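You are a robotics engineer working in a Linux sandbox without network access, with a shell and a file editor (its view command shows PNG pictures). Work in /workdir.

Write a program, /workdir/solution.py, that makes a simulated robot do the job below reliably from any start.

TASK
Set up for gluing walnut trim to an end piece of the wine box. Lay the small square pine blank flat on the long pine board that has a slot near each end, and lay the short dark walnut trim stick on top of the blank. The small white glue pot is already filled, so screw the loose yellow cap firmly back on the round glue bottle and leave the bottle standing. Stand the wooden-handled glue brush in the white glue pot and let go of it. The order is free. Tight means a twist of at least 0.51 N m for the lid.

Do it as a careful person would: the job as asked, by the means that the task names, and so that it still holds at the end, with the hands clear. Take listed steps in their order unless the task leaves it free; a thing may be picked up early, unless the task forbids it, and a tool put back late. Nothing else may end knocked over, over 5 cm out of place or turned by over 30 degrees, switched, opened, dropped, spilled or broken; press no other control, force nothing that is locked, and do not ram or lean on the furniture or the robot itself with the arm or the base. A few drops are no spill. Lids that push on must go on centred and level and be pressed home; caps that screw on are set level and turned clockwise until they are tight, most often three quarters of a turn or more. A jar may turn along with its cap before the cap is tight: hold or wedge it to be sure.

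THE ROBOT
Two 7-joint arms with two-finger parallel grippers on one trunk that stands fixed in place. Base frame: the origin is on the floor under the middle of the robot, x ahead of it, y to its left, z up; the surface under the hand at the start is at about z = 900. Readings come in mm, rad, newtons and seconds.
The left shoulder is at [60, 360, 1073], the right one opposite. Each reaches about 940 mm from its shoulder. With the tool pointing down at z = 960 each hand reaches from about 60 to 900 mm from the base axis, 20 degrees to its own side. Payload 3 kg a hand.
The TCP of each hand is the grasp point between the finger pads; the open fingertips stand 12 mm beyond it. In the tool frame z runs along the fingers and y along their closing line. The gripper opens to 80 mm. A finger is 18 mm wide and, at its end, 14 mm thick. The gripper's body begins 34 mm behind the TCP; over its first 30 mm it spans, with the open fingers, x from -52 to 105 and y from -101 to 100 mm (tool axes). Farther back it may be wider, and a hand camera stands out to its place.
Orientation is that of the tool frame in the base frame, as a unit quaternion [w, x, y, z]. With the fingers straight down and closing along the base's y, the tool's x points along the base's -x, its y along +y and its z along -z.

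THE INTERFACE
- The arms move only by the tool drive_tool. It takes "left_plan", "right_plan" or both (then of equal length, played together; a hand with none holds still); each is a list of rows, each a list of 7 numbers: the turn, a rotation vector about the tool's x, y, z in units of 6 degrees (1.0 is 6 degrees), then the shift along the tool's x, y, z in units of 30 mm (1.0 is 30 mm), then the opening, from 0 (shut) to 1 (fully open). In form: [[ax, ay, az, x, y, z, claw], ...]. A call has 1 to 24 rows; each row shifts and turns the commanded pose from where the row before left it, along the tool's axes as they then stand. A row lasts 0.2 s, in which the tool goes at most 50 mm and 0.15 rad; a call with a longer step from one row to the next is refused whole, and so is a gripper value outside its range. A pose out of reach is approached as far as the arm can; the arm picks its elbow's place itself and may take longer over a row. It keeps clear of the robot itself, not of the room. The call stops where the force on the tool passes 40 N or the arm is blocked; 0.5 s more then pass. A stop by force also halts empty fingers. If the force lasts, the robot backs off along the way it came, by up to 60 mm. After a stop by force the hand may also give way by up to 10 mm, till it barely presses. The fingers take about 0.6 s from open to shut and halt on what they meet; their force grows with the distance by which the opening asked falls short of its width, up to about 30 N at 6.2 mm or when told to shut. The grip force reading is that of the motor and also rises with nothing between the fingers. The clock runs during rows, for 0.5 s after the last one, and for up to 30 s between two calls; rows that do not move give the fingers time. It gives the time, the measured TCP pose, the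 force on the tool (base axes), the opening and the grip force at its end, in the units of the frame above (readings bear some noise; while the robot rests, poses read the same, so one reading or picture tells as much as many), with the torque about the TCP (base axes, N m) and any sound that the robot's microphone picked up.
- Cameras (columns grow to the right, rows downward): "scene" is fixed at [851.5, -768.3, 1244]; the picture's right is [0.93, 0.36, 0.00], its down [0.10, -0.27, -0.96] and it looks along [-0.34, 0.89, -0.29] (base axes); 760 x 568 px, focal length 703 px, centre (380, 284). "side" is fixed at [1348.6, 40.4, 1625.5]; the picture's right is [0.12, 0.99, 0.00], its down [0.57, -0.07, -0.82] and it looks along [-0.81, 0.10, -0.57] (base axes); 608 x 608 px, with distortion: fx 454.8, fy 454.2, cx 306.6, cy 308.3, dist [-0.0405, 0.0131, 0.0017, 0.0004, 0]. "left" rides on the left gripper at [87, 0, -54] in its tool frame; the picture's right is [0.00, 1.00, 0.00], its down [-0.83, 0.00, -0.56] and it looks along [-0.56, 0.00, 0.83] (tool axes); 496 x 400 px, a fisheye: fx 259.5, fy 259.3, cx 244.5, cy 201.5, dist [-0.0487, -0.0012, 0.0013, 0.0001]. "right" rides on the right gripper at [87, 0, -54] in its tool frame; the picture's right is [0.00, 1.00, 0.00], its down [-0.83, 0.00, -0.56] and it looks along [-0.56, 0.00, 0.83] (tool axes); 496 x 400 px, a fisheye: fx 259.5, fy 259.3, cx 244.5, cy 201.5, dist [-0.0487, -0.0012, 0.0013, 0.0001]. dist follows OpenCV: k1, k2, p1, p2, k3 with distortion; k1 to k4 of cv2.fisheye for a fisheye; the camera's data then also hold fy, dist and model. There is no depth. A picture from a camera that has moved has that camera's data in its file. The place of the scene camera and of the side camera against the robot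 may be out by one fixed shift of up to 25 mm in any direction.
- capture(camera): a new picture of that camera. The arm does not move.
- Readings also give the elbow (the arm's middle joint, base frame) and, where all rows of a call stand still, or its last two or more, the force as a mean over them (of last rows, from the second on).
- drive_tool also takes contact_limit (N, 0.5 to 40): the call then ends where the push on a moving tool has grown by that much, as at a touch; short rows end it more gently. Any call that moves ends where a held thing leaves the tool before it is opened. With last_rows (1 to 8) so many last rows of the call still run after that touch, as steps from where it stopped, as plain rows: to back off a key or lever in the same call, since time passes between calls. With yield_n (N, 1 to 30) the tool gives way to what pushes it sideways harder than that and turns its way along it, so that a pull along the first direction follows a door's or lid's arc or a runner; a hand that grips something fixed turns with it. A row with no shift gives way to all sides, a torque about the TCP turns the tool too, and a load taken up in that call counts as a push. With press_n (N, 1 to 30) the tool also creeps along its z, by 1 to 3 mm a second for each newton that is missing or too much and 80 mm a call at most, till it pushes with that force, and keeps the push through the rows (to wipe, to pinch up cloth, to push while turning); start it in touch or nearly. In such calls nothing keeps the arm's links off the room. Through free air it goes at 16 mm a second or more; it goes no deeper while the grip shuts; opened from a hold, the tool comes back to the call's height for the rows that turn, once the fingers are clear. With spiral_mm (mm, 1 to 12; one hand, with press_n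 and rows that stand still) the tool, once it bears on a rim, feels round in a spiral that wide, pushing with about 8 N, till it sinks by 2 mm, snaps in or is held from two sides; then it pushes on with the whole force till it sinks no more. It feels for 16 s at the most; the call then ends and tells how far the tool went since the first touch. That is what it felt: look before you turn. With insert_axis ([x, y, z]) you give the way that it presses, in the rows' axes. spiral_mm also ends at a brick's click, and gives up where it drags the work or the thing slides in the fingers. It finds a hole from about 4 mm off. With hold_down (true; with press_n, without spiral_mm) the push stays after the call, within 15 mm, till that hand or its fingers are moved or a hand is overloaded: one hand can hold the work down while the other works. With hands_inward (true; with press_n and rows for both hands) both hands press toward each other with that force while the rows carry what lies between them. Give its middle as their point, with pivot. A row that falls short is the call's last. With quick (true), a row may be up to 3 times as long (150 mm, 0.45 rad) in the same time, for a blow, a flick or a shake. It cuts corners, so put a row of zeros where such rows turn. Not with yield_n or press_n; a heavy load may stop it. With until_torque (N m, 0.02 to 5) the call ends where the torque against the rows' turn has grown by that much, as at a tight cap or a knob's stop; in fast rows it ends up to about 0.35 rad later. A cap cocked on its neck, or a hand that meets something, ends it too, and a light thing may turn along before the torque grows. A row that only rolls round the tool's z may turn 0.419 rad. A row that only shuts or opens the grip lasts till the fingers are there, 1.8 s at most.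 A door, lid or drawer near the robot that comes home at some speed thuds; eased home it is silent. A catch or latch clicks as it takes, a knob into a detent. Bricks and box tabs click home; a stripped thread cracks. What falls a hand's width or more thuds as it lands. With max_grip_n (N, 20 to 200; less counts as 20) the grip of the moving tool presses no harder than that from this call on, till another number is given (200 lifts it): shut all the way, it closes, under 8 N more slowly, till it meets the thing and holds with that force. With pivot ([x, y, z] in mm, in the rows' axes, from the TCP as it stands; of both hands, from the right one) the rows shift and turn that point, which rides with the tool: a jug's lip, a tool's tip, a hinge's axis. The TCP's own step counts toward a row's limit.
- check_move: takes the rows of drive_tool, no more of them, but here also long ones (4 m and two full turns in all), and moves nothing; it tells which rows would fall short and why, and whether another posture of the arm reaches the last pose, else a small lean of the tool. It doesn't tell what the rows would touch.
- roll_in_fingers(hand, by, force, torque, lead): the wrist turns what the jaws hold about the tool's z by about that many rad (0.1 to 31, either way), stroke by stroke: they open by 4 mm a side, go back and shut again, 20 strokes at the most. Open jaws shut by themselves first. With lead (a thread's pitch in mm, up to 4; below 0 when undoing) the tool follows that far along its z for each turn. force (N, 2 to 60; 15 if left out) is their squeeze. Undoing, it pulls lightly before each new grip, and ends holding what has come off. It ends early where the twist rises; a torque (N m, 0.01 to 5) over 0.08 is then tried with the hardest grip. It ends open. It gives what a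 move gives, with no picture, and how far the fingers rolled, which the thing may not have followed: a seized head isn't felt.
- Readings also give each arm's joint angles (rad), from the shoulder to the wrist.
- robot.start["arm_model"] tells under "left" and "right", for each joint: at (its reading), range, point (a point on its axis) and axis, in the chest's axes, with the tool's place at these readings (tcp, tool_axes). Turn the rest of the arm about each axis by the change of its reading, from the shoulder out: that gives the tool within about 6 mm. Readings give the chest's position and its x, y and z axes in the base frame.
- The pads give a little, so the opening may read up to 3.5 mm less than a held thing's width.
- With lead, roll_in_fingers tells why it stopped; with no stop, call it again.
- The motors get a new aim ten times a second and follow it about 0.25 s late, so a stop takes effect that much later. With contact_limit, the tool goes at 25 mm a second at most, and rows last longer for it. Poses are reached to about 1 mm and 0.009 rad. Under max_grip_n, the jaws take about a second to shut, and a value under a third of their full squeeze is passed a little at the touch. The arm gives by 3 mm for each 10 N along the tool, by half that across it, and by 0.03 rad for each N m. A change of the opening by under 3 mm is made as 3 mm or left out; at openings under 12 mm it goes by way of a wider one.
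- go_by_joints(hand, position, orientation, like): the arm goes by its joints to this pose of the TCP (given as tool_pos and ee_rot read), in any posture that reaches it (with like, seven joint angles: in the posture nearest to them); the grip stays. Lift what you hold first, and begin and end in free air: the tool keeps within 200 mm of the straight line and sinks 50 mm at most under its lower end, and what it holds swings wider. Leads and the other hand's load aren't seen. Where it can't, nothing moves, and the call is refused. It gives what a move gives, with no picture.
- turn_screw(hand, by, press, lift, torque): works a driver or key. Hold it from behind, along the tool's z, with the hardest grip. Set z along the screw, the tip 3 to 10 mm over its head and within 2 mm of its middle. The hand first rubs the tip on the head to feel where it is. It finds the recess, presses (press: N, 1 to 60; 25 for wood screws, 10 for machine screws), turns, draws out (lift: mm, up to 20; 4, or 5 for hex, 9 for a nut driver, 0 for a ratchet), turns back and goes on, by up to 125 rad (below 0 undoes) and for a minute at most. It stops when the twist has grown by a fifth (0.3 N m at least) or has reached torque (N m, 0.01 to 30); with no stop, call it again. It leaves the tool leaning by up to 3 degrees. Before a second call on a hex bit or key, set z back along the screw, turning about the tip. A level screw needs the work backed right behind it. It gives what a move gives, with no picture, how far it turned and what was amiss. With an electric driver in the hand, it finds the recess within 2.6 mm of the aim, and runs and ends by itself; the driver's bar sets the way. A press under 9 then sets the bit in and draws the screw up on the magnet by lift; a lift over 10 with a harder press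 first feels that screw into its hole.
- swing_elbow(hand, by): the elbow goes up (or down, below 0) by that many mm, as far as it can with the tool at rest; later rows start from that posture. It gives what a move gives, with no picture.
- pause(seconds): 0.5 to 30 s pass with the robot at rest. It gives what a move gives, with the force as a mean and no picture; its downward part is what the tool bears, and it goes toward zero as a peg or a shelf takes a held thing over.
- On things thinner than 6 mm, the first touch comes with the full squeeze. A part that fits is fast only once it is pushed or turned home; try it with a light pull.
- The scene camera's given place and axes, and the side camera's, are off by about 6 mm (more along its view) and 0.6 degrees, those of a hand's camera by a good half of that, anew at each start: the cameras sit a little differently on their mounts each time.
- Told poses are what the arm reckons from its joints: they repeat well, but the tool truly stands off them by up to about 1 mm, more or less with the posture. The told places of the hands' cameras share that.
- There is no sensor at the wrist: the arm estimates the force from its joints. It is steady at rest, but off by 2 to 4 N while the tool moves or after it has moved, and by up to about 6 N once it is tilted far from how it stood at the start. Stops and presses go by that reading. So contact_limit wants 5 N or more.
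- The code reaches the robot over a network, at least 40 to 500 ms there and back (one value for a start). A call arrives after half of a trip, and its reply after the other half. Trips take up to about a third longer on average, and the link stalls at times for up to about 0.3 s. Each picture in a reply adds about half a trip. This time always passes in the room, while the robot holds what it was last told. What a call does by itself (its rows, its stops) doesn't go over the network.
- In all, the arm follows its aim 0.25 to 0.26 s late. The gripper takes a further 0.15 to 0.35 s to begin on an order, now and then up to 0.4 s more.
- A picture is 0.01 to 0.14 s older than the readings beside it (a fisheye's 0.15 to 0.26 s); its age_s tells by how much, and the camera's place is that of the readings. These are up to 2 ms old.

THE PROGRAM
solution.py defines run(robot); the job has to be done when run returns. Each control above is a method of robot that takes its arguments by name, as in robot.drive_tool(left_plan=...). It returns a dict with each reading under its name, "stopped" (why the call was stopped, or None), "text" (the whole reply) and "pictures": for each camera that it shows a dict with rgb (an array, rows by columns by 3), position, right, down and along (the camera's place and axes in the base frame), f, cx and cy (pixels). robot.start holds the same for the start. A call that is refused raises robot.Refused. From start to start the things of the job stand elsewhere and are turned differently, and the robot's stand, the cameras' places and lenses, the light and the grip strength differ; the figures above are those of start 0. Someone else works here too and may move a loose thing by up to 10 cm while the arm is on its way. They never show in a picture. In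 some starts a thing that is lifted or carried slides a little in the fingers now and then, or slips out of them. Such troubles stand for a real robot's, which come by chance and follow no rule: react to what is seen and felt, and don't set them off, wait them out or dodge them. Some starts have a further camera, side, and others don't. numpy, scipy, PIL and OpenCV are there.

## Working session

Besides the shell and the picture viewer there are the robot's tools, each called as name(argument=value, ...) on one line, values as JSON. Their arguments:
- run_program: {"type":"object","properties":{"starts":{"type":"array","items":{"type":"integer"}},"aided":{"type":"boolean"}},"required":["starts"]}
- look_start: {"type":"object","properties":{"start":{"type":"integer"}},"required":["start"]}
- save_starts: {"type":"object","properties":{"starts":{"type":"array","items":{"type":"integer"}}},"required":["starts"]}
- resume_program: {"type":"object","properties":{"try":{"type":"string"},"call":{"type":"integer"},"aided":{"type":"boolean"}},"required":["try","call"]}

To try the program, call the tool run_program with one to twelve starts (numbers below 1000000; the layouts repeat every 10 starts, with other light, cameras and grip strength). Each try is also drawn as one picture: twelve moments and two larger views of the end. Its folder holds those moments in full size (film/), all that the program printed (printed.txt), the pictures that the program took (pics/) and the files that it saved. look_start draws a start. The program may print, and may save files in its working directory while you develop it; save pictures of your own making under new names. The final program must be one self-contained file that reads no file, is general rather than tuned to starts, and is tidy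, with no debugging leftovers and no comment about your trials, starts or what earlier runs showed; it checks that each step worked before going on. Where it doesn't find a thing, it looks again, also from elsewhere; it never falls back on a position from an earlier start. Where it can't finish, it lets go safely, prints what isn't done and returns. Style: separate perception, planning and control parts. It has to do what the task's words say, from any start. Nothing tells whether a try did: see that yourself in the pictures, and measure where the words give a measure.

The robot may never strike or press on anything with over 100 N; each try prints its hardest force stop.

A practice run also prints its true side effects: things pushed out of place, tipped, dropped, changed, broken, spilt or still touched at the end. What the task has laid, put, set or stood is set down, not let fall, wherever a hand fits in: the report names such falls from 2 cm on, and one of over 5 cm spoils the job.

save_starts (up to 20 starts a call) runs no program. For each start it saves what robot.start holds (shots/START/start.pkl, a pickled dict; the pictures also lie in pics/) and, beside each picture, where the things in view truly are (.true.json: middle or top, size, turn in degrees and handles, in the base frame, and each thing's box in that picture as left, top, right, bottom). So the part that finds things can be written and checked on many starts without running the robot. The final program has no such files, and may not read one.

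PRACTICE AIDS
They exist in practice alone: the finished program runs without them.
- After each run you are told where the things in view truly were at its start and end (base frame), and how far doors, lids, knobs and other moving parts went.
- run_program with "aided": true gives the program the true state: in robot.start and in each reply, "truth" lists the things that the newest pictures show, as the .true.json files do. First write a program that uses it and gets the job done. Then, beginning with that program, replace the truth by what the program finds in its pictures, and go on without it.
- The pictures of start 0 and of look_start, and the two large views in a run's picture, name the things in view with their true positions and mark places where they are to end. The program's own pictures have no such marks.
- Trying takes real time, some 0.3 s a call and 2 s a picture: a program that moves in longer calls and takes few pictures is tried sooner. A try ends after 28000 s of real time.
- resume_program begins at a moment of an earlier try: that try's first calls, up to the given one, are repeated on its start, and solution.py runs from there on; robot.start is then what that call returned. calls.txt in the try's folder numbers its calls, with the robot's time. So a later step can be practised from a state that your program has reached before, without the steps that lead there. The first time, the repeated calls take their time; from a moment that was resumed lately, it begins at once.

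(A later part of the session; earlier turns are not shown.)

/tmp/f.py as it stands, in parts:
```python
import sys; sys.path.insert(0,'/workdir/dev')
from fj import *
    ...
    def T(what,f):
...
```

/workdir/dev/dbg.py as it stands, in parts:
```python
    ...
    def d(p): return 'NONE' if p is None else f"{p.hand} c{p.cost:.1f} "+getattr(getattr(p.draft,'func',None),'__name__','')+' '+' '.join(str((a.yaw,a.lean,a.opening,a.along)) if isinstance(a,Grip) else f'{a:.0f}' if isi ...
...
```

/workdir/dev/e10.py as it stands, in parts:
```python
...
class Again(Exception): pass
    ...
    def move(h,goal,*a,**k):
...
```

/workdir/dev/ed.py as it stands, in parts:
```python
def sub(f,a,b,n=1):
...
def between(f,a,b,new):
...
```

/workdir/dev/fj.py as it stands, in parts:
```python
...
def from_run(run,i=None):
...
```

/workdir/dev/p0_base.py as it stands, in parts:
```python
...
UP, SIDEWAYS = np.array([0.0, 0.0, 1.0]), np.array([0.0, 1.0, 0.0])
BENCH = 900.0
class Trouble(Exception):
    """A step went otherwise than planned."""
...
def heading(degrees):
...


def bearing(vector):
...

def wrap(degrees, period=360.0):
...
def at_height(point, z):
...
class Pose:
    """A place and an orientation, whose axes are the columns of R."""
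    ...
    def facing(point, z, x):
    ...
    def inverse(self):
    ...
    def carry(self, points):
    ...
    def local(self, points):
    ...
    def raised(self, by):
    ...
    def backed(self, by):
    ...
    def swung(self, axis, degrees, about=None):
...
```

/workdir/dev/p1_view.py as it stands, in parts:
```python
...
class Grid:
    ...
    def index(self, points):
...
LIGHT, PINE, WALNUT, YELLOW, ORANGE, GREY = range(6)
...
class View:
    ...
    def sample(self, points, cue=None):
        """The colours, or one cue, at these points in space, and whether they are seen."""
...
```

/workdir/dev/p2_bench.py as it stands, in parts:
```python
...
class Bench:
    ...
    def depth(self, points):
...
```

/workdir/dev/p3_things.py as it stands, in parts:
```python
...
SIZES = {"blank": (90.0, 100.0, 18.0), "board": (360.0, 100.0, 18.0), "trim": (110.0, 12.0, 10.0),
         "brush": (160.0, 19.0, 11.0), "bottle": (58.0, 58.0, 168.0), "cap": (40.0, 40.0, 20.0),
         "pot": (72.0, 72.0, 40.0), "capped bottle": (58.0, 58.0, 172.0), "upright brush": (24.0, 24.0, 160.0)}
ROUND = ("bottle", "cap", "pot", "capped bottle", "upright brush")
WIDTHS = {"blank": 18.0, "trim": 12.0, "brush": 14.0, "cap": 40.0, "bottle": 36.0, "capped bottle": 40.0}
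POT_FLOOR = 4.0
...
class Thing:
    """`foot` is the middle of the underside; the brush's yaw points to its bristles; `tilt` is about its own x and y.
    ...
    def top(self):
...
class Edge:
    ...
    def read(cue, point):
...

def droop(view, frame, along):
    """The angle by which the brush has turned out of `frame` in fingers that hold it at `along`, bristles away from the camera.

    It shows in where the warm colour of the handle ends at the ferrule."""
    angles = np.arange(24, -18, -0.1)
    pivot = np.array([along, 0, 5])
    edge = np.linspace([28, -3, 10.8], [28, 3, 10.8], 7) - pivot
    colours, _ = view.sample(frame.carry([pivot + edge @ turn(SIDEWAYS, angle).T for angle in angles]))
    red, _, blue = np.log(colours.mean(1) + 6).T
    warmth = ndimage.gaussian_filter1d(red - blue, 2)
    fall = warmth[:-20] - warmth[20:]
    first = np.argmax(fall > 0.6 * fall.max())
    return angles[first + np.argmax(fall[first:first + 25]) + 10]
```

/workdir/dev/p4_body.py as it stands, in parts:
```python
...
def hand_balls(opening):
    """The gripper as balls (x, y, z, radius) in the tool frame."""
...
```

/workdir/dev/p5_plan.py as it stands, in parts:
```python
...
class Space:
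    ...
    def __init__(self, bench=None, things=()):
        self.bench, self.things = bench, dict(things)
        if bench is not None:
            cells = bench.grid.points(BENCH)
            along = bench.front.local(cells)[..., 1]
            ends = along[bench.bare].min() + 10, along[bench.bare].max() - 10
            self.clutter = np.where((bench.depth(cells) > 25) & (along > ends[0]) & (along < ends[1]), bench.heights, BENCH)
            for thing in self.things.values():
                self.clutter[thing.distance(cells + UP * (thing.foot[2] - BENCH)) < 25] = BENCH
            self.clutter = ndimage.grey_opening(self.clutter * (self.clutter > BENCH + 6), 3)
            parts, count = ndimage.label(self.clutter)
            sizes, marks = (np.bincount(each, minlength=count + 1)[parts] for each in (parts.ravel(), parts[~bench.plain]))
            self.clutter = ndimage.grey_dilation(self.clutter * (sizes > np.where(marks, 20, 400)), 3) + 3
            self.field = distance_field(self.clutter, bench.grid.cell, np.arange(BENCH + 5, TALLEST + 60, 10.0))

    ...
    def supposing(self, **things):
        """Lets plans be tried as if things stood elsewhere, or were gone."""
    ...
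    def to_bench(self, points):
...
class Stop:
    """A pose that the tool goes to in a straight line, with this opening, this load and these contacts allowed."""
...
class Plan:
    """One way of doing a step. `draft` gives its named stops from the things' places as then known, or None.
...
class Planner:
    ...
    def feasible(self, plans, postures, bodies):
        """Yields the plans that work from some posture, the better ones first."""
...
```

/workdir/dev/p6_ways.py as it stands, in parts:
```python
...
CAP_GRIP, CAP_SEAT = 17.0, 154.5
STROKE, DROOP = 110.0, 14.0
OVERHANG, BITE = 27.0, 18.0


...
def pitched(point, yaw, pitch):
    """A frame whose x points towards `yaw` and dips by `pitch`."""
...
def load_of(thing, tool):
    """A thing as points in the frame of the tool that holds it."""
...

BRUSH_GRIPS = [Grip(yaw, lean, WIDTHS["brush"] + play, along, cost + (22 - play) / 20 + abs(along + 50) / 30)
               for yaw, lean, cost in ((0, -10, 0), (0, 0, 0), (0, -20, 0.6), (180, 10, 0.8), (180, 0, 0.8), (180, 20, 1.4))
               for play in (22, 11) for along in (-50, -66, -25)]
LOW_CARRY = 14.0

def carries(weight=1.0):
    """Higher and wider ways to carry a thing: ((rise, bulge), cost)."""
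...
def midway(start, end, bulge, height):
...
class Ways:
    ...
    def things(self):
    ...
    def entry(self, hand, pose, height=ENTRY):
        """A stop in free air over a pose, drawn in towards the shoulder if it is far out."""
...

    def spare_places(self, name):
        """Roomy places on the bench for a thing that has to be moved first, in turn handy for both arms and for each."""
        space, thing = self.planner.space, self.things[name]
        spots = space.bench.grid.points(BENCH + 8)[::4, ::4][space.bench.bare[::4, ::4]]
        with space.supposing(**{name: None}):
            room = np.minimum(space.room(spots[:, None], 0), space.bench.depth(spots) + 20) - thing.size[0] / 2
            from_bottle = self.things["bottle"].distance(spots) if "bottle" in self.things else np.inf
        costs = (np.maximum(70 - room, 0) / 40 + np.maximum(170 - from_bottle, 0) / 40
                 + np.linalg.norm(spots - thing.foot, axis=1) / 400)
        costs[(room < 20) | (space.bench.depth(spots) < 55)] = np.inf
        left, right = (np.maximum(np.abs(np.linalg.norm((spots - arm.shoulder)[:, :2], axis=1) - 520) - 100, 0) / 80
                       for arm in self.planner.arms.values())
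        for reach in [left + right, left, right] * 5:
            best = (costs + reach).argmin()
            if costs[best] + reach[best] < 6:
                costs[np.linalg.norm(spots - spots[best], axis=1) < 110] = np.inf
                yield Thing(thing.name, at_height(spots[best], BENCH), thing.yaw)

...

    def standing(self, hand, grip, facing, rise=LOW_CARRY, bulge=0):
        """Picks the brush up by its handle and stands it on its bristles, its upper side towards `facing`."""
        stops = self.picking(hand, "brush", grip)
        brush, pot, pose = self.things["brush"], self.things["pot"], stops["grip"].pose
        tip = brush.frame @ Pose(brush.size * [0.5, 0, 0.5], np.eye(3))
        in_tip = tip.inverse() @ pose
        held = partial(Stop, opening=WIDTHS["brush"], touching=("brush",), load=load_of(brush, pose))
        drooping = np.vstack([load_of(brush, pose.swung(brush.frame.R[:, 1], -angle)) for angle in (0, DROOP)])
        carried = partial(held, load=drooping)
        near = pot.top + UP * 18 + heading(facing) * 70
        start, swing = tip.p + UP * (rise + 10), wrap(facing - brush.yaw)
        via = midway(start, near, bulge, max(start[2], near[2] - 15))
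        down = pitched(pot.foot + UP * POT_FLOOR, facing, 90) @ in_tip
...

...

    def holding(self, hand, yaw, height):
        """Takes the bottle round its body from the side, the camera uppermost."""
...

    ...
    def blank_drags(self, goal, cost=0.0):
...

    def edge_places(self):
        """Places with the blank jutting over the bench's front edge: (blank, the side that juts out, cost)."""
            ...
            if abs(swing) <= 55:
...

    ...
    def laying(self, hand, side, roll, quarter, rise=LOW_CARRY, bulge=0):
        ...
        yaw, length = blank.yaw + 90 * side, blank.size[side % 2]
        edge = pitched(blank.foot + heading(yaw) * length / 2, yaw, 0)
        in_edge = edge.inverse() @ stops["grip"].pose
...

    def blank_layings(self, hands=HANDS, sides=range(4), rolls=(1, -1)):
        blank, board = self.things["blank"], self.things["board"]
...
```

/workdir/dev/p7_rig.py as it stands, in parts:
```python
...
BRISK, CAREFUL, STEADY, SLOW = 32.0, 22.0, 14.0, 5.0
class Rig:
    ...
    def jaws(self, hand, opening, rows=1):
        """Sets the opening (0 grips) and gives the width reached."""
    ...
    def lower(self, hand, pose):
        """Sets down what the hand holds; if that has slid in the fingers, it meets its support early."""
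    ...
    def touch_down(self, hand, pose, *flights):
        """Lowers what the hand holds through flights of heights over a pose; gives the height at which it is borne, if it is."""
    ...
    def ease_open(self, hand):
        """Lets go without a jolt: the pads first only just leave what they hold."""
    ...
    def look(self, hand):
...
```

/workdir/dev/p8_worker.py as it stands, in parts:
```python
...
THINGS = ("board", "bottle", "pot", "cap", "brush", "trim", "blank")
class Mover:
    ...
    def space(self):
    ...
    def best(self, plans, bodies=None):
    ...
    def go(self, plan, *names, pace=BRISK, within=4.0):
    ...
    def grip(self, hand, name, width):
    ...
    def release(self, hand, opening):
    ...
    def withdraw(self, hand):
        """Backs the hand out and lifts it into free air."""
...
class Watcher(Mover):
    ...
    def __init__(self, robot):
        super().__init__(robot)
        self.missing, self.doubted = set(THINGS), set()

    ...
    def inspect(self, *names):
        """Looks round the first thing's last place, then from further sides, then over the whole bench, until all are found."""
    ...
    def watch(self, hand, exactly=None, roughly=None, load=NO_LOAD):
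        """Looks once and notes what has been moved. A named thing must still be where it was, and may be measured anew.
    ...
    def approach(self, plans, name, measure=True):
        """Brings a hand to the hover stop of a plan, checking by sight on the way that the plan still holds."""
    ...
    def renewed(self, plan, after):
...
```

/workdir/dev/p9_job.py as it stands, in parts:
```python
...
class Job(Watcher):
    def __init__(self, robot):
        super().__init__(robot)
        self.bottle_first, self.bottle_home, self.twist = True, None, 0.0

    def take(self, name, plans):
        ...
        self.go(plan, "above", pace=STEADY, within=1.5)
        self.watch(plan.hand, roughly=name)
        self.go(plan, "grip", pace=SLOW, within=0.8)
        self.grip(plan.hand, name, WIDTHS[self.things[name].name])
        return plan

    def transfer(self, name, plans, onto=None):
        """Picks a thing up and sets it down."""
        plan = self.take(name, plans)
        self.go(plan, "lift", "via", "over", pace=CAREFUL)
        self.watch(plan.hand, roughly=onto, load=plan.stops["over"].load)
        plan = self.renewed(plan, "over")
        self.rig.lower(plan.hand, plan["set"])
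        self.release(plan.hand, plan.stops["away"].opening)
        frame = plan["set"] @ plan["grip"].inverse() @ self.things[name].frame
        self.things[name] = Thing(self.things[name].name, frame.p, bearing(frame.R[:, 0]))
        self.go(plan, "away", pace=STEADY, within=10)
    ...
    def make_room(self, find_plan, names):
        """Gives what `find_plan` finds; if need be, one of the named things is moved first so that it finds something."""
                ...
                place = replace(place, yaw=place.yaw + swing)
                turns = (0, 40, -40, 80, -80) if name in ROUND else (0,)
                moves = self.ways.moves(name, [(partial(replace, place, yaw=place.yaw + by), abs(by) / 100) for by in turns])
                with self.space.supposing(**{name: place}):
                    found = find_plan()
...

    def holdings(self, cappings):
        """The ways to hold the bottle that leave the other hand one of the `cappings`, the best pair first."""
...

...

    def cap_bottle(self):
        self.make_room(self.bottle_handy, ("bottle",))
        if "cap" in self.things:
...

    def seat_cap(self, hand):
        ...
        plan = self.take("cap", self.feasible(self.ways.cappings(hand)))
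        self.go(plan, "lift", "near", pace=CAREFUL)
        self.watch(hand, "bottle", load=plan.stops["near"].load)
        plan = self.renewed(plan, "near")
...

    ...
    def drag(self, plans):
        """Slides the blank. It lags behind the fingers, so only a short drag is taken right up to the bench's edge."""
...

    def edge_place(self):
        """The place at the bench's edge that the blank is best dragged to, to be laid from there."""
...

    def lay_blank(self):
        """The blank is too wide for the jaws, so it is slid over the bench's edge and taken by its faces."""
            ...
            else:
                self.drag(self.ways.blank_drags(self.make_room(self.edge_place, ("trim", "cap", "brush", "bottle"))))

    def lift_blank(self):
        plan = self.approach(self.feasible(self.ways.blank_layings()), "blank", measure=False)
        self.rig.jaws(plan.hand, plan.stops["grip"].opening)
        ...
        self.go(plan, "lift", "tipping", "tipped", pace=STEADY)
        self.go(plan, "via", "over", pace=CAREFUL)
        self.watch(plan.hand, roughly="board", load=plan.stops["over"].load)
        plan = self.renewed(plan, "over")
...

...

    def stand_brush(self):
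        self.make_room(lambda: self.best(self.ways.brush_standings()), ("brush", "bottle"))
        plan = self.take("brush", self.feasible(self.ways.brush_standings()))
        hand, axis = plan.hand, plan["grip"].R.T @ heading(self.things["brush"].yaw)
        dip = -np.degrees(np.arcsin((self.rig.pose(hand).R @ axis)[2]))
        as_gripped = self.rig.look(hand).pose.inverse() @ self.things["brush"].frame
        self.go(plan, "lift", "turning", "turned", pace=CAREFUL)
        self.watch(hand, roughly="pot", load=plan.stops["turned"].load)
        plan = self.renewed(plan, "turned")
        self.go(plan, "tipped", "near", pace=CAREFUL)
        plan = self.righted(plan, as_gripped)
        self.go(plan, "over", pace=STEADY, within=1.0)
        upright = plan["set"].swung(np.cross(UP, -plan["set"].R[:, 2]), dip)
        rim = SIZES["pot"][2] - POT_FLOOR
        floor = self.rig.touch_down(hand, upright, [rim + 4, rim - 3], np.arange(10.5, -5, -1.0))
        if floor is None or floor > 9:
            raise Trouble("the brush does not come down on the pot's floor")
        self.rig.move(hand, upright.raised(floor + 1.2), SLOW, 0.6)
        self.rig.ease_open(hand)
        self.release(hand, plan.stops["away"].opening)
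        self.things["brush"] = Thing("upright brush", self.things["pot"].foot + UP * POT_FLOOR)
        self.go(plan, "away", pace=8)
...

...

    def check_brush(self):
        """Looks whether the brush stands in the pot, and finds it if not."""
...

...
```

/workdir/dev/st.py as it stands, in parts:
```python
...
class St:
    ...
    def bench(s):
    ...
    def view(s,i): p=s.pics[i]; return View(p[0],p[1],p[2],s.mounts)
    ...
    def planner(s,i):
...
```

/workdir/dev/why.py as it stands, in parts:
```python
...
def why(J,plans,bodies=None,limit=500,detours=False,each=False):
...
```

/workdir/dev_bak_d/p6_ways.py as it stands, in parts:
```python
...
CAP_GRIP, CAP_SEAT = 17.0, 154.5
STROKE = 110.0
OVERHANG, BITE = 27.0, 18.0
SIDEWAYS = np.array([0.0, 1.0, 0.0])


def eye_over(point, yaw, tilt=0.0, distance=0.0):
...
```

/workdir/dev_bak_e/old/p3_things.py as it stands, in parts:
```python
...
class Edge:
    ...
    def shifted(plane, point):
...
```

```bash
cd /workdir; cat runs/043_start82/printed.txt | cut -c1-150 | head -20; awk '/INJECT drop blank/{f=1} f' runs/043_start82/log.txt | cut -c1-190 | grep -v "  at \|text:" | head -70
```

```text
While laying the blank on the board: injected drop.
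While laying the blank on the board: injected drop.
While screwing the cap tight: injected drop.
While screwing the cap tight: the cap does not go over the neck.
While screwing the cap tight: the cap does not go over the neck.
While screwing the cap tight: the cap does not go over the neck.
While screwing the cap tight: the cap does not go over the neck.
While screwing the cap tight: the cap does not go over the neck.
h(plan.hand, roughly=onto, load=plan.stops["over"].load)
    ~~~~~~~~~~^^^^^^^^^^^^^^^^^^^^^^^^^^^^^^^^^^^^^^^^^^^^^^^^^^^^^^^
  File "solution.py", line 2299, in g
    try: r=f(self,*a,**k)
           ~^^^^^^^^^^^^^
  File "solution.py", line 1855, in watch
    view = self.rig.look(hand)
  File "solution.py", line 1588, in look
    self.call("pause", seconds=0.5)
    ~~~~~~~~~^^^^^^^^^^^^^^^^^^^^^^
  File "solution.py", line 2298, in g
    if before: before(self,*a,**k)
 605.3 !! INJECT drop blank towards via [ 401.9  409.2 1033.1]
 607.1    INHAND blank moved [ -2.7 -35.7  50.8] tilt off -44.9 [418.0, 444.0, 945.0] -4.0 90
 608.8 !! TROUBLE in lay_blank injected drop pic 49 call 290
 608.8 == let_go [] call 290 pic 50 real 1344
 614.0    truth blank [418.0, 444.0, 945.0] -4.0 90
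 619.9 == check [] call 297 pic 50 real 1349
 619.9 == inspect ['board'] call 297 pic 50 real 1349
 639.7    board [501.7 621.5 900. ] 155 s1.00 err [ 0.7 -0.5] 0 
 639.7 == inspect ['blank'] call 310 pic 53 real 1361
 700.0 == sweep [] call 340 pic 59 real 1438
 859.7    blank [406.9 422.4 900. ] 0 s0.00 err [-11.1 -21.6] 4 MISSING
 859.7 == cap_bottle [] call 430 pic 80 real 2180
 859.7 == transfer ['bottle'] call 430 pic 80 real 2191
 901.1   begin left c2.8 moving  (270, 0, 60, 0)  50 0
 906.0   watch pic 81 bottle [125.7 584.3 900. ] 0 s0.95 err [1.7 0.3] 0
 919.5   grip bottle 32.9 34.5
 933.6   lowered 0.5 p=[ 579.8  189.9 1061.5] w=32.9 F=[-0.8, -0.4, -1.4]
 936.7    truth bottle [580.0, 189.0, 984.0] -135.0 0
 962.5   begin right c1.5 holding 15 78
 967.3   watch pic 85 bottle [579.2 188.4 900. ] 0 s0.99 err [-0.8 -0.6] 0
 975.2   grip bottle 57.4 33.8
 975.2 == seat_cap ['left'] call 474 pic 86 real 2290
 980.9   begin left c0.8 capping (60, 0, 60, 0) 60
 986.3   watch pic 87 cap [228.3 692.1 900. ] 0 s1.00 err [0.3 0.1] 0
 996.5   grip cap 38.4 33.6
 999.2 !! INJECT drop cap towards lift [ 228.3  692.2 1005.6]
1000.8    INHAND cap moved [-0.6 71.9 88.7] tilt off -180.0 [166.0, 727.0, 910.0] 164.0 180
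1002.7 !! TROUBLE in seat_cap injected drop pic 88 call 491
1002.7 == let_go [] call 491 pic 89 real 2315
1007.7    truth cap [166.0, 727.0, 910.0] 164.0 180
1020.0   lowered 0.0 p=[575.3 188.3 978.3] w=57.4 F=[1.5, 4.5, 2.7]
1028.8 == check [] call 507 pic 89 real 2331
1028.8 == inspect ['bottle'] call 507 pic 89 real 2331
1055.2    bottle [580.8 189.4 900. ] 0 s1.00 err [ 0.8 -0.6] 0 
1055.2 == inspect ['cap'] call 523 pic 92 real 2346
1078.0    cap [166.  727.5 900. ] 0 s1.00 err [0.  0.5] 0 
1078.0 == cap_bottle [] call 537 pic 95 real 2360
1101.5   begin right c1.6 holding 15 78
1106.4   watch pic 96 bottle [579.4 188.7 900. ] 0 s0.96 err [-0.6 -1.3] 0
1114.3   grip bottle 57.4 34.4
1114.3 == seat_cap ['left'] call 550 pic 97 real 2397
1120.2   begin left c0.6 capping (330, 0, 60, 0) 330
1125.6   watch pic 98 cap [167.  727.6 900. ] 0 s1.00 err [1.  0.6] 0
1135.0   grip cap 39.0 33.9
1143.5    INHAND cap moved [0.6 0.4 0.3] tilt off -180.0 [497.0, 317.0, 1115.0] 165.0 180
1147.4   watch pic 100 bottle [582.1 187.9 900. ] 0 s1.00 err [ 1.1 -1.1] 0
1151.0    INHAND cap moved [-1.2  0.3  0. ] tilt off -178.4 [582.0, 188.0, 1079.0] 165.0 179
1153.4   press {} p=[ 582.6  187.3 1085.6] w=39.0 F=[-2.0, 0.0, 7.8]
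1170.4   press {'spiral_mm': 5} p=[ 584.5  181.8 1085.4] w=39.0 F=[0.3, 3.3, 6.3]
1187.4   press {'spiral_mm': 8} p=[ 587.5  176.8 1085.3] w=39.0 F=[0.7, 2.9, 6.7]
1187.4 !! TROUBLE in seat_cap the cap does not go over the neck pic 100 call 573
1187.4 == let_go [] call 573 pic 101 real 2475
1192.1    INHAND cap moved [ 1.  -0.2  0.4] tilt off -180.0 [622.0, 165.0, 1115.0] 165.0 180
1210.6   lowered 0.4 p=[167.2 728.4 918. ] w=39.0 F=[-0.2, 0.0, 0.8]
1213.5    truth cap [166.0, 729.0, 910.0] 165.0 180
1226.7   lowered 0.0 p=[576.2 187.8 977.7] w=57.4 F=[1.3, 3.4, 2.4]
1234.8 == check [] call 596 pic 101 real 2511
1234.8 == inspect ['bottle'] call 596 pic 101 real 2511
1265.2    bottle [581.4 188.8 900. ] 0 s1.00 err [ 0.4 -0.2] 0 
1265.2 == inspect ['cap'] call 613 pic 104 real 2528
1289.8    cap [166.6 729.  900. ] 0 s1.00 err [ 0.6 -0. ] 0 
1289.8 == cap_bottle [] call 627 pic 107 real 2541
1332.2   begin right c1.9 holding 15 78
1337.8   watch pic 108 bottle [579.7 187.8 900. ] 0 s0.97 err [-1.3 -1.2] 0
1345.5   grip bottle 57.4 33.8
1345.5 == seat_cap ['left'] call 640 pic 109 real 2658
1351.5   begin left c0.8 capping (330, 0, 60, 0) 330
1357.0   watch pic 110 cap [167.9 728.8 900. ] 0 s1.00 err [ 1.9 -0.2] 0
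1367.0   grip cap 38.8 33.9
1375.6    INHAND cap moved [ 0.3 -0.1  0.1] tilt off -179.9 [491.0, 332.0, 1119.0] 165.0 180
```

```bash
cd /workdir/dev; cat ed.py; cat > /tmp/ed1.py <<'E'
import sys; sys.path.insert(0,'/workdir/dev')
from ed import *
f='p3_things.py'
s=open(f).read(); s=s[:s.index('def droop(')]+'''def hollow_up(view, cap):
    """Whether the cap lies open side up, which shows as a bright rim round a darker inside."""
    spokes = np.array([heading(angle) for angle in range(0, 360, 10)])
    light, seen = view.sample(cap.top + spokes[:, None] * np.arange(12.0, 20.1, 0.5)[:, None], LIGHT)
    rims = (light[:, 9:].max(1) - light[:, :7].min(1))[seen.all(1)]
    return len(rims) > 12 and np.median(rims) > 0.2
'''
open(f,'w').write(s)
f='p5_plan.py'
sub(f,'''            ends = along[bench.bare].min() + 10, along[bench.bare].max() - 10
            self.clutter = np.where((bench.depth(cells) > 25) & (along > ends[0]) & (along < ends[1]), bench.heights, BENCH)
''','''            self.ends = first, last = along[bench.bare].min() + 10, along[bench.bare].max() - 10
            self.clutter = np.where((bench.depth(cells) > 25) & (along > first) & (along < last), bench.heights, BENCH)
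''')
f='p6_ways.py'
sub(f,'''STROKE, DROOP = 110.0, 14.0
OVERHANG, BITE = 27.0, 18.0
''','''STROKE = 110.0
OVERHANG, BITE = 27.0, 18.0
BRUSH_INSET, CAP_INSET = 30.0, 14.0
BRUSH_SKEWS = (0, 25, -25, 45, -45)
''')
between(f,'BRUSH_GRIPS = [','LOW_CARRY = 14.0','''def level_grip(thing, yaw, roll):
    """How level fingers take a thing, pointing `yaw` away from its own x; at a `roll` of 0 the camera is uppermost."""
    inward = heading(yaw)
    point = {"blank": inward * (BITE - 12 - abs(inward @ thing.size) / 2) + UP * 9,
             "brush": np.array([-54, 0, 5.3]) - inward * 3.5, "cap": UP * 12.5 - inward * 3}[thing.name]
    return thing.frame @ Pose.facing(point, inward, UP).swung(inward, roll)


''')
sub(f,'''    def spare_places(self, name):''','''    def moves_to(self, name, place):
        turns = (0, 40, -40, 80, -80) if name in ROUND else (0,)
        return self.moves(name, [(partial(replace, place, yaw=place.yaw + by), abs(by) / 100) for by in turns])

    def spare_places(self, name):''')
between(f,'    def standing(self, hand, grip, facing','    def holding(self','')
between(f,'    def edge_places(self):','        edge = pitched(blank.foot','''    def edge_spots(self, name):
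        """Frames on the bench's front edge near a thing, their x inward, each with its distance along the edge."""
        front, (first, last) = self.planner.space.bench.front, self.planner.space.ends
        abreast = front.local(self.things[name].foot)[1]
        return [(front.shifted(front.R[:, 1] * (abreast + shift)), abs(shift))
                for shift in range(-600, 601, 40) if first + 50 < abreast + shift < last - 50]

    def taking(self, hand, thing, yaw, roll):
        """Takes a thing at the bench's edge with level fingers."""
        name, pose = thing.name, level_grip(thing, yaw, roll)
        near = partial(Stop, opening=60 if name in ROUND else 48, touching=(name,))
        fingers = pose.carry(hand_balls(near(pose).opening)[:, :3])
        if not thing.level or thing.foot[2] > BENCH + 2 or self.planner.space.to_bench(fingers).min() < 2:
            return None
        hover = pose.backed(70).raised(110)
        return {"entry": self.entry(hand, hover, 1200), "hover": Stop(hover), "front": near(pose.backed(45)),
                "grip": near(pose), "lift": near(pose.raised(8), opening=WIDTHS[name], load=load_of(thing, pose))}

    def blank_takings(self):
        """Ways to take the blank by its faces, were it to jut out over the edge."""
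        blank, plans = self.things["blank"], []
        inward = bearing(self.planner.space.bench.front.R[:, 0])
        skews = (np.clip(wrap(blank.yaw - inward, 90), -32, 32), 0, -15, 15, -30, 30)
        for (spot, shift), skew, yaw in itertools.product(self.edge_spots("blank"), skews, range(0, 360, 90)):
            swing, half = wrap(inward + skew - yaw - blank.yaw), abs(heading(yaw) @ blank.size) / 2
            foot = spot.carry(heading(skew) * half + [abs(skew) / 15 - OVERHANG, 0, 0])
            taking = partial(self.taking, thing=Thing("blank", foot, blank.yaw + swing), yaw=yaw)
            plans += [Plan(hand, partial(taking, hand, roll=roll), shift / 200 + (abs(swing) + abs(skew)) / 35)
                      for hand in HANDS for roll in (90, -90) if abs(swing) <= 55]
        return plans

    def laying(self, hand, side, roll, quarter, rise=LOW_CARRY, bulge=0):
        """Takes the blank, stands its far edge on the board and lets it down on the lower finger."""
        blank, board = self.things["blank"], self.things["board"]
        stops = self.taking(hand, blank, side, roll)
        if stops is None:
            return None
        yaw, length = blank.yaw + side, abs(heading(side) @ blank.size)
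''')
s=open(f).read(); s=s[:s.index('    def blank_layings(')]+'''    def blank_layings(self, hands=HANDS, sides=range(0, 360, 90), rolls=(90, -90)):
        swing = self.things["board"].yaw - self.things["blank"].yaw
        swings = {(side, quarter): abs(wrap(swing + 90 * quarter - side)) for side in sides for quarter in range(4)}
        return [Plan(hand, partial(self.laying, hand, side, roll, quarter), swing / 200, carries(1.5))
                for hand in hands for (side, quarter), swing in swings.items() if swing < 140 for roll in rolls]

    def brush_takings(self, holds):
        """Ways to take the brush's handle in one of the holds (hand, yaw, roll), were it to jut out over the edge."""
        brush, pot, plans = self.things["brush"], self.things["pot"], []
        for (spot, shift), skew in itertools.product(self.edge_spots("brush"), BRUSH_SKEWS):
            place = Thing("brush", spot.carry(heading(skew) * BRUSH_INSET), bearing(spot.R[:, 0]) + skew)
            cost = (shift + np.linalg.norm(spot.p - pot.foot)) / 400 + abs(wrap(place.yaw - brush.yaw)) / 200 + abs(skew) / 60
            plans += [Plan(hand, partial(self.taking, hand, place, yaw, roll), cost + abs(skew + yaw) / 60)
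                      for hand, yaw, roll in holds if abs(skew + yaw) <= 30]
        return plans

    def planting(self, yaw, roll, facing):
        """Lowers the brush into the pot on its bristles, its upper side towards `facing`."""
        brush = Thing("brush", np.array([-80, 0, -5.3]))
        in_tip = level_grip(brush, yaw, roll)
        down = pitched(self.things["pot"].foot + UP * POT_FLOOR, facing, 90) @ in_tip
        held = partial(Stop, opening=WIDTHS["brush"], load=load_of(brush, in_tip))
        return {"over": held(down.raised(OVER_POT), touching=("brush",)), "set": held(down, touching=("brush", "pot")),
                "away": Stop(down.backed(60), 44, ("brush",))}

    def brush_plantings(self):
        return [Plan(hand, partial(self.planting, yaw, roll, facing))
                for hand in HANDS for yaw in BRUSH_SKEWS for roll in (90, -90) for facing in range(0, 360, 45)]

    def standing(self, hand, yaw, roll, facing, rise=LOW_CARRY, bulge=0):
        """Takes the brush by the flat faces of its handle, which lets the pads calm its rocking once it stands."""
        brush, pot = self.things["brush"], self.things["pot"]
        stops = self.taking(hand, brush, yaw, roll)
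        if stops is None:
            return None
        tip = brush.frame @ Pose(np.array([80, 0, 5.3]), np.eye(3))
        in_tip, height = tip.inverse() @ stops["grip"].pose, pot.top[2] + rise
        carried = {"tipping": (tip.p + UP * 20, brush.yaw, 30), "tipped": (at_height(tip.p, height), brush.yaw, 65),
                   "via": (midway(tip.p, pot.foot, bulge, height), brush.yaw + wrap(facing - brush.yaw) / 2, 90)}
        stops |= {name: replace(stops["lift"], pose=pitched(*each) @ in_tip) for name, each in carried.items()}
        return stops | self.planting(yaw, roll, facing)

    def brush_standings(self, hands=HANDS, yaws=BRUSH_SKEWS, rolls=(90, -90)):
        brush = self.things["brush"]
        return [Plan(hand, partial(self.standing, hand, yaw, roll, brush.yaw + swing), abs(swing) / 200 + abs(yaw) / 100, carries())
                for hand in hands for yaw in yaws for roll in rolls for swing in range(-150, 151, 30)]

    def cap_takings(self):
        """Ways to take the cap from the side, were it to lie at the edge."""
        cap, inward = self.things["cap"], bearing(self.planner.space.bench.front.R[:, 0])
        return [Plan(hand, partial(self.taking, hand, replace(cap, foot=spot.carry([CAP_INSET, 0, 0])), inward + skew - cap.yaw, roll),
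                     shift / 200 + abs(skew) / 10)
                for spot, shift in self.edge_spots("cap") for hand in HANDS for skew in (0, -10, 10) for roll in (0, 180)]

    def flipping(self, hand, yaw, roll, spin):
        """Takes the cap from the side, rolls it over and sets it down again."""
        stops = self.taking(hand, self.things["cap"], yaw, roll)
        if stops is None:
            return None
        pose = stops["grip"].pose
        rolled = {name: pose.raised(rise).swung(pose.R[:, 2], spin * angle)
                  for name, rise, angle in (("tipping", 35, 0), ("tipped", 35, 90), ("over", 35, 180), ("set", 0, 180))}
        stops |= {name: replace(stops["lift"], pose=each) for name, each in rolled.items()}
        return stops | {"away": replace(stops["front"], pose=rolled["set"].backed(50))}

    def cap_flippings(self, hands=HANDS, yaws=None, rolls=(0, 180)):
        inward = bearing(self.planner.space.bench.front.R[:, 0]) - self.things["cap"].yaw
        return [Plan(hand, partial(self.flipping, hand, yaw, roll, spin))
                for hand in hands for yaw in yaws or (inward, inward - 10, inward + 10) for roll in rolls for spin in (1, -1)]
'''
open(f,'w').write(s)
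sub(f,'''            taking = partial(self.taking, thing=Thing("blank", foot, blank.yaw + swing), yaw=yaw)
            plans += [Plan(hand, partial(taking, hand, roll=roll), shift''','''            place = Thing("blank", foot, blank.yaw + swing)
            plans += [Plan(hand, partial(self.taking, hand, place, yaw, roll), shift''')
sub(f,'BRUSH_INSET, CAP_INSET = 30.0, 14.0','BRUSH_INSET, CAP_INSET, OVER_POT = 30.0, 14.0, 54.0')
f='p9_job.py'
sub(f,'self.bottle_first, self.bottle_home, self.twist = True, None, 0.0','self.bottle_first, self.bottle_home, self.twist, self.cap_upturned = True, None, 0.0, False')
sub(f,'''        self.watch(plan.hand, roughly=name)
        self.go(plan, "grip", pace=SLOW, within=0.8)
        self.grip(plan.hand, name, WIDTHS[self.things[name].name])
        return plan
''','''        self.watch(plan.hand, roughly=name)
        self.go(plan, "grip", pace=SLOW, within=0.8)
        self.grip(plan.hand, name, WIDTHS[self.things[name].name])
        return plan

    def take_level(self, name, plans):
        """Grips a thing from beyond the bench's edge and tips it up."""
        plan = self.approach(self.feasible(plans), name, measure=False)
        self.rig.jaws(plan.hand, plan.stops["grip"].opening)
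        self.go(plan, "front", pace=STEADY, within=1.5)
        self.go(plan, "grip", pace=4, within=1.0)
        self.grip(plan.hand, name, WIDTHS[name])
        self.go(plan, "lift", "tipping", "tipped", pace=STEADY)
        return plan
''')
sub(f,'''                turns = (0, 40, -40, 80, -80) if name in ROUND else (0,)
                moves = self.ways.moves(name, [(partial(replace, place, yaw=place.yaw + by), abs(by) / 100) for by in turns])
''','''                moves = self.ways.moves_to(name, place)
''')
between(f,'    def edge_place(self):','    def lay_blank','')
sub(f,'''    def holdings(self, cappings):''','''    def edge_place(self, name, takings, uses, bringings):
        """The best place at the edge for a thing: `bringings(place)` get it there, and `uses` go on from one of `takings()`."""
        found = []
        for taking in itertools.islice(self.feasible(takings()), 60):
            hand, place, yaw, roll = taking.draft.args
            with self.space.supposing(**{name: place}):
                use = self.best(uses([hand], [yaw], [roll]))
            bringing = use and self.best(bringings(place))
            if bringing:
                found.append((taking.cost + use.cost + bringing.cost, place))
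            if len(found) == 8:
                break
        return min(found, key=lambda entry: entry[0])[1] if found else None

    def carry_to_edge(self, name, takings, uses):
        """Sets a thing down where one of its `uses` can begin, unless it lies at such a place."""
        if not self.best(uses()):
            moves = partial(self.ways.moves_to, name)
            place = self.make_room(partial(self.edge_place, name, takings, uses, moves), (name, "bottle"))
            self.transfer(name, self.feasible(moves(place)))

    def holdings(self, cappings):''')
sub(f,'''    def cap_bottle(self):
''','''    def turn_cap_over(self):
        self.carry_to_edge("cap", self.ways.cap_takings, self.ways.cap_flippings)
        plan = self.take_level("cap", self.ways.cap_flippings())
        self.go(plan, "over", pace=STEADY)
        self.rig.lower(plan.hand, plan["set"])
        self.release(plan.hand, plan.stops["away"].opening)
        self.cap_upturned = False
        self.go(plan, "away", pace=STEADY)
        self.withdraw(plan.hand)
        self.inspect("cap")

    def cap_bottle(self):
        if self.cap_upturned:
            self.turn_cap_over()
''')
sub(f,'''        self.go(plan, "lift", "near", pace=CAREFUL)
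''','''        self.cap_upturned = hollow_up(self.last_view, self.things["cap"])
        if self.cap_upturned:
            raise Trouble("the cap lies upside down")
        self.go(plan, "lift", "near", pace=CAREFUL)
''')
sub(f,'''                self.drag(self.ways.blank_drags(self.make_room(self.edge_place, ("trim", "cap", "brush", "bottle"))))
''','''                place = partial(self.edge_place, "blank", self.ways.blank_takings, self.ways.blank_layings, self.ways.blank_drags)
                self.drag(self.ways.blank_drags(self.make_room(place, ("trim", "cap", "brush", "bottle"))))
''')
between(f,'        plan = self.approach(self.feasible(self.ways.blank_layings())','        self.go(plan, "via", "over", pace=CAREFUL)\n        self.watch(plan.hand, roughly="board"','''        plan = self.take_level("blank", self.ways.blank_layings())
''')
between(f,'    def stand_brush(self):','    def check_brush','''    def stand_brush(self):
        holds = {(plan.hand, *plan.draft.args[:2]) for plan in self.feasible(self.ways.brush_plantings())}
        self.carry_to_edge("brush", partial(self.ways.brush_takings, sorted(holds)), self.ways.brush_standings)
        plan = self.take_level("brush", self.ways.brush_standings())
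        hand, rim = plan.hand, SIZES["pot"][2] - POT_FLOOR
        self.go(plan, "via", "over", pace=CAREFUL)
        self.watch(hand, exactly="pot", load=plan.stops["over"].load)
        plan = self.renewed(plan, "over")
        self.go(plan, "over", pace=STEADY, within=1.0)
        floor = self.rig.touch_down(hand, plan["set"], [rim + 4, rim - 3], np.arange(14.5, -7, -1.0))
        if floor is None or floor > 13:
            raise Trouble("the brush does not come down on the pot's floor")
        self.rig.move(hand, plan["set"].raised(floor + 1.8), SLOW, 0.6)
        self.rig.ease_open(hand)
        self.release(hand, plan.stops["away"].opening)
        self.things["brush"] = Thing("upright brush", self.things["pot"].foot + UP * POT_FLOOR)
        self.go(plan, "away", pace=8)
        self.withdraw(hand)
        self.check_brush()

''')
f='p8_worker.py'
sub(f,'self.missing, self.doubted = set(THINGS), set()','self.missing, self.doubted, self.last_view = set(THINGS), set(), None')
sub(f,'''        view = self.rig.look(hand)
        if len(load):''','''        view = self.last_view = self.rig.look(hand)
        if len(load):''')
E
python3 /tmp/ed1.py; cat /tmp/f.py; sed -n '/def laying/,/def blank_layings/p' p6_ways.py
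```

```text
def sub(f,a,b,n=1):
    f='/workdir/dev/'+f; s=open(f).read(); assert s.count(a)==n,(f,a,s.count(a)); open(f,'w').write(s.replace(a,b))
def between(f,a,b,new):
    f='/workdir/dev/'+f; s=open(f).read(); i=s.index(a); j=s.index(b,i) if b else len(s); open(f,'w').write(s[:i]+new+s[j:])
import sys; sys.path.insert(0,'/workdir/dev')
from fj import *
def test(J):
    W=J.ways
    def T(what,f):
        t=time.time()
        try: r=f()
        except Trouble as e: r='TROUBLE '+str(e)
        print(' ',what,r,'%.0fs'%(time.time()-t),flush=True)
    def cap():
        home=J.things['bottle']
        J.make_room(J.bottle_handy,("bottle",)); J.make_room(lambda: J.holdings(W.cappings),("cap",))
        h=J.holdings(W.cappings)[0]; links,hand=np.split(J.planner.body(h.hand,h.postures['grip']),[-6])
        with J.space.supposing(holder=Balls(hand)): c=J.best(W.cappings(other(h.hand)),{h.hand:links})
        J.things.pop('cap'); J.things['bottle']=replace(home,name='capped bottle')
        return d(h)+' | '+d(c)
    def blank():
        s=''
        if not J.best(W.blank_layings()):
            p=J.make_room(J.edge_place,("trim","cap","brush","bottle")); s=f'{p.foot} '+d(J.best(W.blank_drags(p)))+' | '; J.things['blank']=p
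        s+=d(J.best(W.blank_layings())); J.things['blank']=Thing('blank',J.things['board'].top,J.things['board'].yaw); return s
    def trim():
        p=J.make_room(lambda: J.best(W.trim_layings()),("trim","bottle")); J.things['trim']=Thing('trim',J.things['blank'].top,J.things['board'].yaw); return d(p)
    def brush(): return d(J.make_room(lambda: J.best(W.brush_standings()),("brush","bottle")))
    for f in ([cap,blank,trim,brush] if J.bottle_handy() else [blank,trim,cap,brush]): T(f.__name__,f)
if __name__=='__main__':
  for a in sys.argv[1:]:
    print('==',a); test(layout(int(a)) if len(a)==1 else from_run(a))
    def laying(self, hand, side, roll, quarter, rise=LOW_CARRY, bulge=0):
        """Takes the blank, stands its far edge on the board and lets it down on the lower finger."""
        blank, board = self.things["blank"], self.things["board"]
        stops = self.taking(hand, blank, side, roll)
        if stops is None:
            return None
        yaw, length = blank.yaw + side, abs(heading(side) @ blank.size)
        edge = pitched(blank.foot + heading(yaw) * length / 2, yaw, 0)
        in_edge = edge.inverse() @ stops["grip"].pose
        facing = board.yaw + 90 * quarter
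        rest = board.top + heading(facing) * (length / 2 - 14)
        height = board.top[2] + rise
        carried = {"tipping": (edge.p + UP * 12, yaw, 22), "tipped": (at_height(edge.p, height), yaw, 45),
                   "via": (midway(edge.p, rest, bulge, height), yaw + wrap(facing - yaw) / 2, 45),
                   "over": (at_height(rest, height), facing, 45)}
        stops |= {name: replace(stops["lift"], pose=pitched(*each) @ in_edge) for name, each in carried.items()}
        down = pitched(rest + UP * 0.5, facing, 42) @ in_edge
        stops["set"] = replace(stops["lift"], pose=down, touching=("blank", "board"))
        slopes = 42 - np.degrees(np.arcsin((80 - WIDTHS["blank"]) / 2 / length)), np.degrees(np.arcsin(22 / length))
        ledge, low_ledge = (pitched(rest, facing, slope).carry([-length, 0, 0]) for slope in slopes)
        steep = down.swung(np.cross(UP, heading(facing)), 20, ledge)
        low = steep.shifted(low_ledge - ledge)
        out = low.shifted(-heading(facing) * 22)
        opened = {"steep": steep, "low": low, "out": out, "away": out.backed(50)}
        return stops | {name: Stop(each, 80, ("blank", "board")) for name, each in opened.items()}

    def blank_layings(self, hands=HANDS, sides=range(0, 360, 90), rolls=(90, -90)):
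```

```bash
cd /workdir/dev; python3 - <<'E'
s=open('/tmp/f.py').read()
s=s.replace('''p=J.make_room(J.edge_place,("trim","cap","brush","bottle"))''','''p=J.make_room(partial(J.edge_place,"blank",W.blank_takings,W.blank_layings,W.blank_drags),("trim","cap","brush","bottle"))''')
s=s.replace('''    def brush(): return d(J.make_room(lambda: J.best(W.brush_standings()),("brush","bottle")))
''','''    def brush():
        t=time.time(); holds={(plan.hand,*plan.draft.args[:2]) for plan in J.feasible(W.brush_plantings())}; print('   holds',len(holds),'%.0fs'%(time.time()-t))
        J.carry_to_edge("brush",partial(W.brush_takings,sorted(holds)),W.brush_standings); return d(J.best(W.brush_standings()))
    def flip():
        home=J.things['cap']; J.carry_to_edge("cap",W.cap_takings,W.cap_flippings); r=d(J.best(W.cap_flippings())); J.things['cap']=home; return r
    if os.environ.get('FLIP'): T('flip',flip); return
    if os.environ.get('BRUSH'):
        J.things.pop('cap'); J.things['bottle']=replace(J.things['bottle'],name='capped bottle'); J.things['blank']=Thing('blank',J.things['board'].top,J.things['board'].yaw); J.things['trim']=Thing('trim',J.things['blank'].top,J.things['board'].yaw)
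        T('brush',brush); return
''')
open('/tmp/f.py','w').write(s)
E
export OMP_NUM_THREADS=1; (BRUSH=1 timeout 560 python3 /tmp/f.py 027_start5{0,1,3,4,5} > /tmp/o1 2>&1 &  BRUSH=1 timeout 560 python3 /tmp/f.py 027_start5{6,7,8,9} 027_start62 > /tmp/o2 2>&1; wait); cat /tmp/o1 /tmp/o2
```

```text
== 027_start50
   holds 10 1s
   moved brush [501.  623.8 900. ] left c0.4  (0, 0, 36.0, 0) 
  brush left c1.5 -25 90 30 36s
== 027_start51
   holds 16 0s
   moved brush [335. -40. 900.] right c1.2  (0, 0, 36.0, 0)  14 -130
   moved brush [ 247.8 -652.6  900. ] right c3.3  (0, 0, 36.0, 0)  190 0
  brush right c3.2 45 -90 -25 110 0 55s
== 027_start53
   holds 8 1s
   moved brush [552.  594.8 900. ] left c1.2  (0, 0, 36.0, 0) 
  brush left c1.6 -25 90 30 33s
== 027_start54
   holds 14 1s
   moved brush [450.2  94.6 900. ] left c2.0  (0, 30, 36.0, 0) 
  brush left c1.3 25 -90 -0 17s
== 027_start55
   holds 14 1s
   moved brush [497.2 249.5 900. ] left c0.3  (0, 0, 36.0, 0) 
  brush right c2.0 45 90 -25 32s
== 027_start56
   holds 10 1s
   moved brush [500.6 628.5 900. ] left c0.8  (0, 0, 36.0, 0) 
  brush left c1.2 -25 90 -0 36s
== 027_start57
   holds 10 1s
   moved brush [501.4 635.8 900. ] left c1.2  (180, 0, 36.0, 0) 
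  brush left c1.2 -25 90 -0 44s
== 027_start58
   holds 18 2s
   moved brush [449.3 114.  900. ] left c0.3  (0, 0, 36.0, 0) 
  brush left c1.7 25 -90 0 20s
== 027_start59
   holds 12 0s
   moved brush [501.9 292.3 900. ] left c0.2  (0, 0, 36.0, 0) 
  brush right c2.3 25 -90 -60 18s
== 027_start62
   holds 10 1s
   moved brush [-96.7 804.8 900. ] left c0.5  (0, 0, 36.0, 0) 
  brush left c1.7 0 90 45 14 -130 29s
```

```bash
cd /workdir/dev; cat /tmp/o.py; cat > /tmp/h.py <<'E'
import sys; sys.path.insert(0,'/workdir/dev')
from why import *
J=from_run('027_start51'); W=J.ways
J.things.pop('cap'); J.things['bottle']=replace(J.things['bottle'],name='capped bottle'); J.things['blank']=Thing('blank',J.things['board'].top,J.things['board'].yaw); J.things['trim']=Thing('trim',J.things['blank'].top,J.things['board'].yaw)
for k,t in J.things.items(): print(k,t.foot,round(t.yaw))
print(J.space.bench.front.p,J.space.ends)
holds=sorted({(plan.hand,*plan.draft.args[:2]) for plan in J.feasible(W.brush_plantings())}); print(holds)
tk=W.brush_takings(holds); print(len(tk)); why(J,tk)
for t in itertools.islice(J.feasible(tk),40):
    hand,place,yaw,roll=t.draft.args
    with J.space.supposing(brush=place):
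        u=J.best(W.brush_standings([hand],[yaw],[roll]))
        print(d(t),place.foot,round(place.yaw),'|',d(u))
        if not u: why(J,W.brush_standings([hand],[yaw],[roll]),detours=True)
    if u: print('      ',d(J.best(W.moves_to('brush',place))))
E
OMP_NUM_THREADS=1 timeout 500 python3 /tmp/h.py | cut -c1-230
```

```text
import sys; sys.path.insert(0,'/workdir/dev'); sys.path.insert(0,'/tmp')
from fj import *
from m2 import draw
ims=[]
for r in sys.argv[1:]:
    r=r if '_' in r else f'023_start{r}'
    s=St(r); J=from_run(r); g=s.bench.grid
    views=[s.view(i) for i in range(min(s.n,34))]
    G=Grid(g.origin,2.5,(g.shape[0]*2,g.shape[1]*2)); pts=G.points(900)
    tot=np.zeros(pts.shape); W=np.zeros(pts.shape[:2])
    for v in views:
        rgb,seen=v.sample(pts); rays=v.pose.p-pts; w=seen*(rays[...,2]*200/(rays**2).sum(-1))**12; tot+=rgb*w[...,None]; W+=w
    a=(tot/(W[...,None]+1e-30)); b=draw(J.planner)[::-1,::-1].copy()
    for v in views: cv2.circle(b,tuple(int(x) for x in G.index(v.pose.p)[::-1]),3,(255,0,255),-1)
    c=np.mean([t.foot for t in J.things.values()],0); i,j=G.index(c).astype(int); sl=np.s_[max(i-190,0):i+190,max(j-280,0):j+230]
    ims+=[a[sl][::-1,::-1],b[sl][::-1,::-1]]
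save('/tmp/a.png',ims,4 if len(ims)>4 else 2,1 if len(ims)>4 else 1.4)
board [ 479.9 -311.3  900. ] 90
bottle [448.9  71.4 900. ] 0
pot [776.2  21.7 900. ] 0
brush [345.6 291.5 900. ] 89
trim [ 479.9 -311.3  936. ] 90
blank [ 479.9 -311.3  918. ] 90
[220.8   0.  900. ] (np.float64(-1344.960264469614), np.float64(370.0904548690115))
[('left', -45, -90), ('left', -45, 90), ('left', -25, -90), ('left', -25, 90), ('left', 25, -90), ('left', 25, 90), ('left', 45, -90), ('left', 45, 90), ('right', -45, -90), ('right', -45, 90), ('right', -25, -90), ('right', -25, 
640
    {'r entry arm self': 179, 'l entry arm self': 178, 'r no IK first': 45, 'l no IK first': 42, 'r hover arm self': 18, 'l hover arm self': 11, 'l hover IK q4': 11, 'r hover IK q4': 6, 'l grip IK q4': 2, 'l OK': 2, 'l front arm s
right c6.0  -25 90 [242.1 232.7 900. ] 45 | NONE
    {'r far via': 31, 'r far over': 31, 'r over hits clutter': 12, 'r via hits Lbottle': 8, 'r over hits Lclutter': 3, 'r via hits Lclutter': 2, 'r tipping arm self': 1} OK 0 0
left c7.5  25 90 [248.   78.8 900. ] -25 | NONE
    {'l far over': 45, 'l via hits Lbottle': 18, 'l over hits clutter': 9, 'l via hits Lclutter': 5, 'l set hits clutter': 5, 'l tipping IK q4': 3, 'l far via': 3} OK 0 0
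left c7.5  25 -90 [248.   78.8 900. ] -25 | NONE
    {'l far over': 45, 'l via hits Lbottle': 18, 'l over hits clutter': 7, 'l via hits Lclutter': 5, 'l away hits clutter': 4, 'l set hits clutter': 3, 'l tipping IK q4': 3, 'l far via': 3} OK 0 0
```

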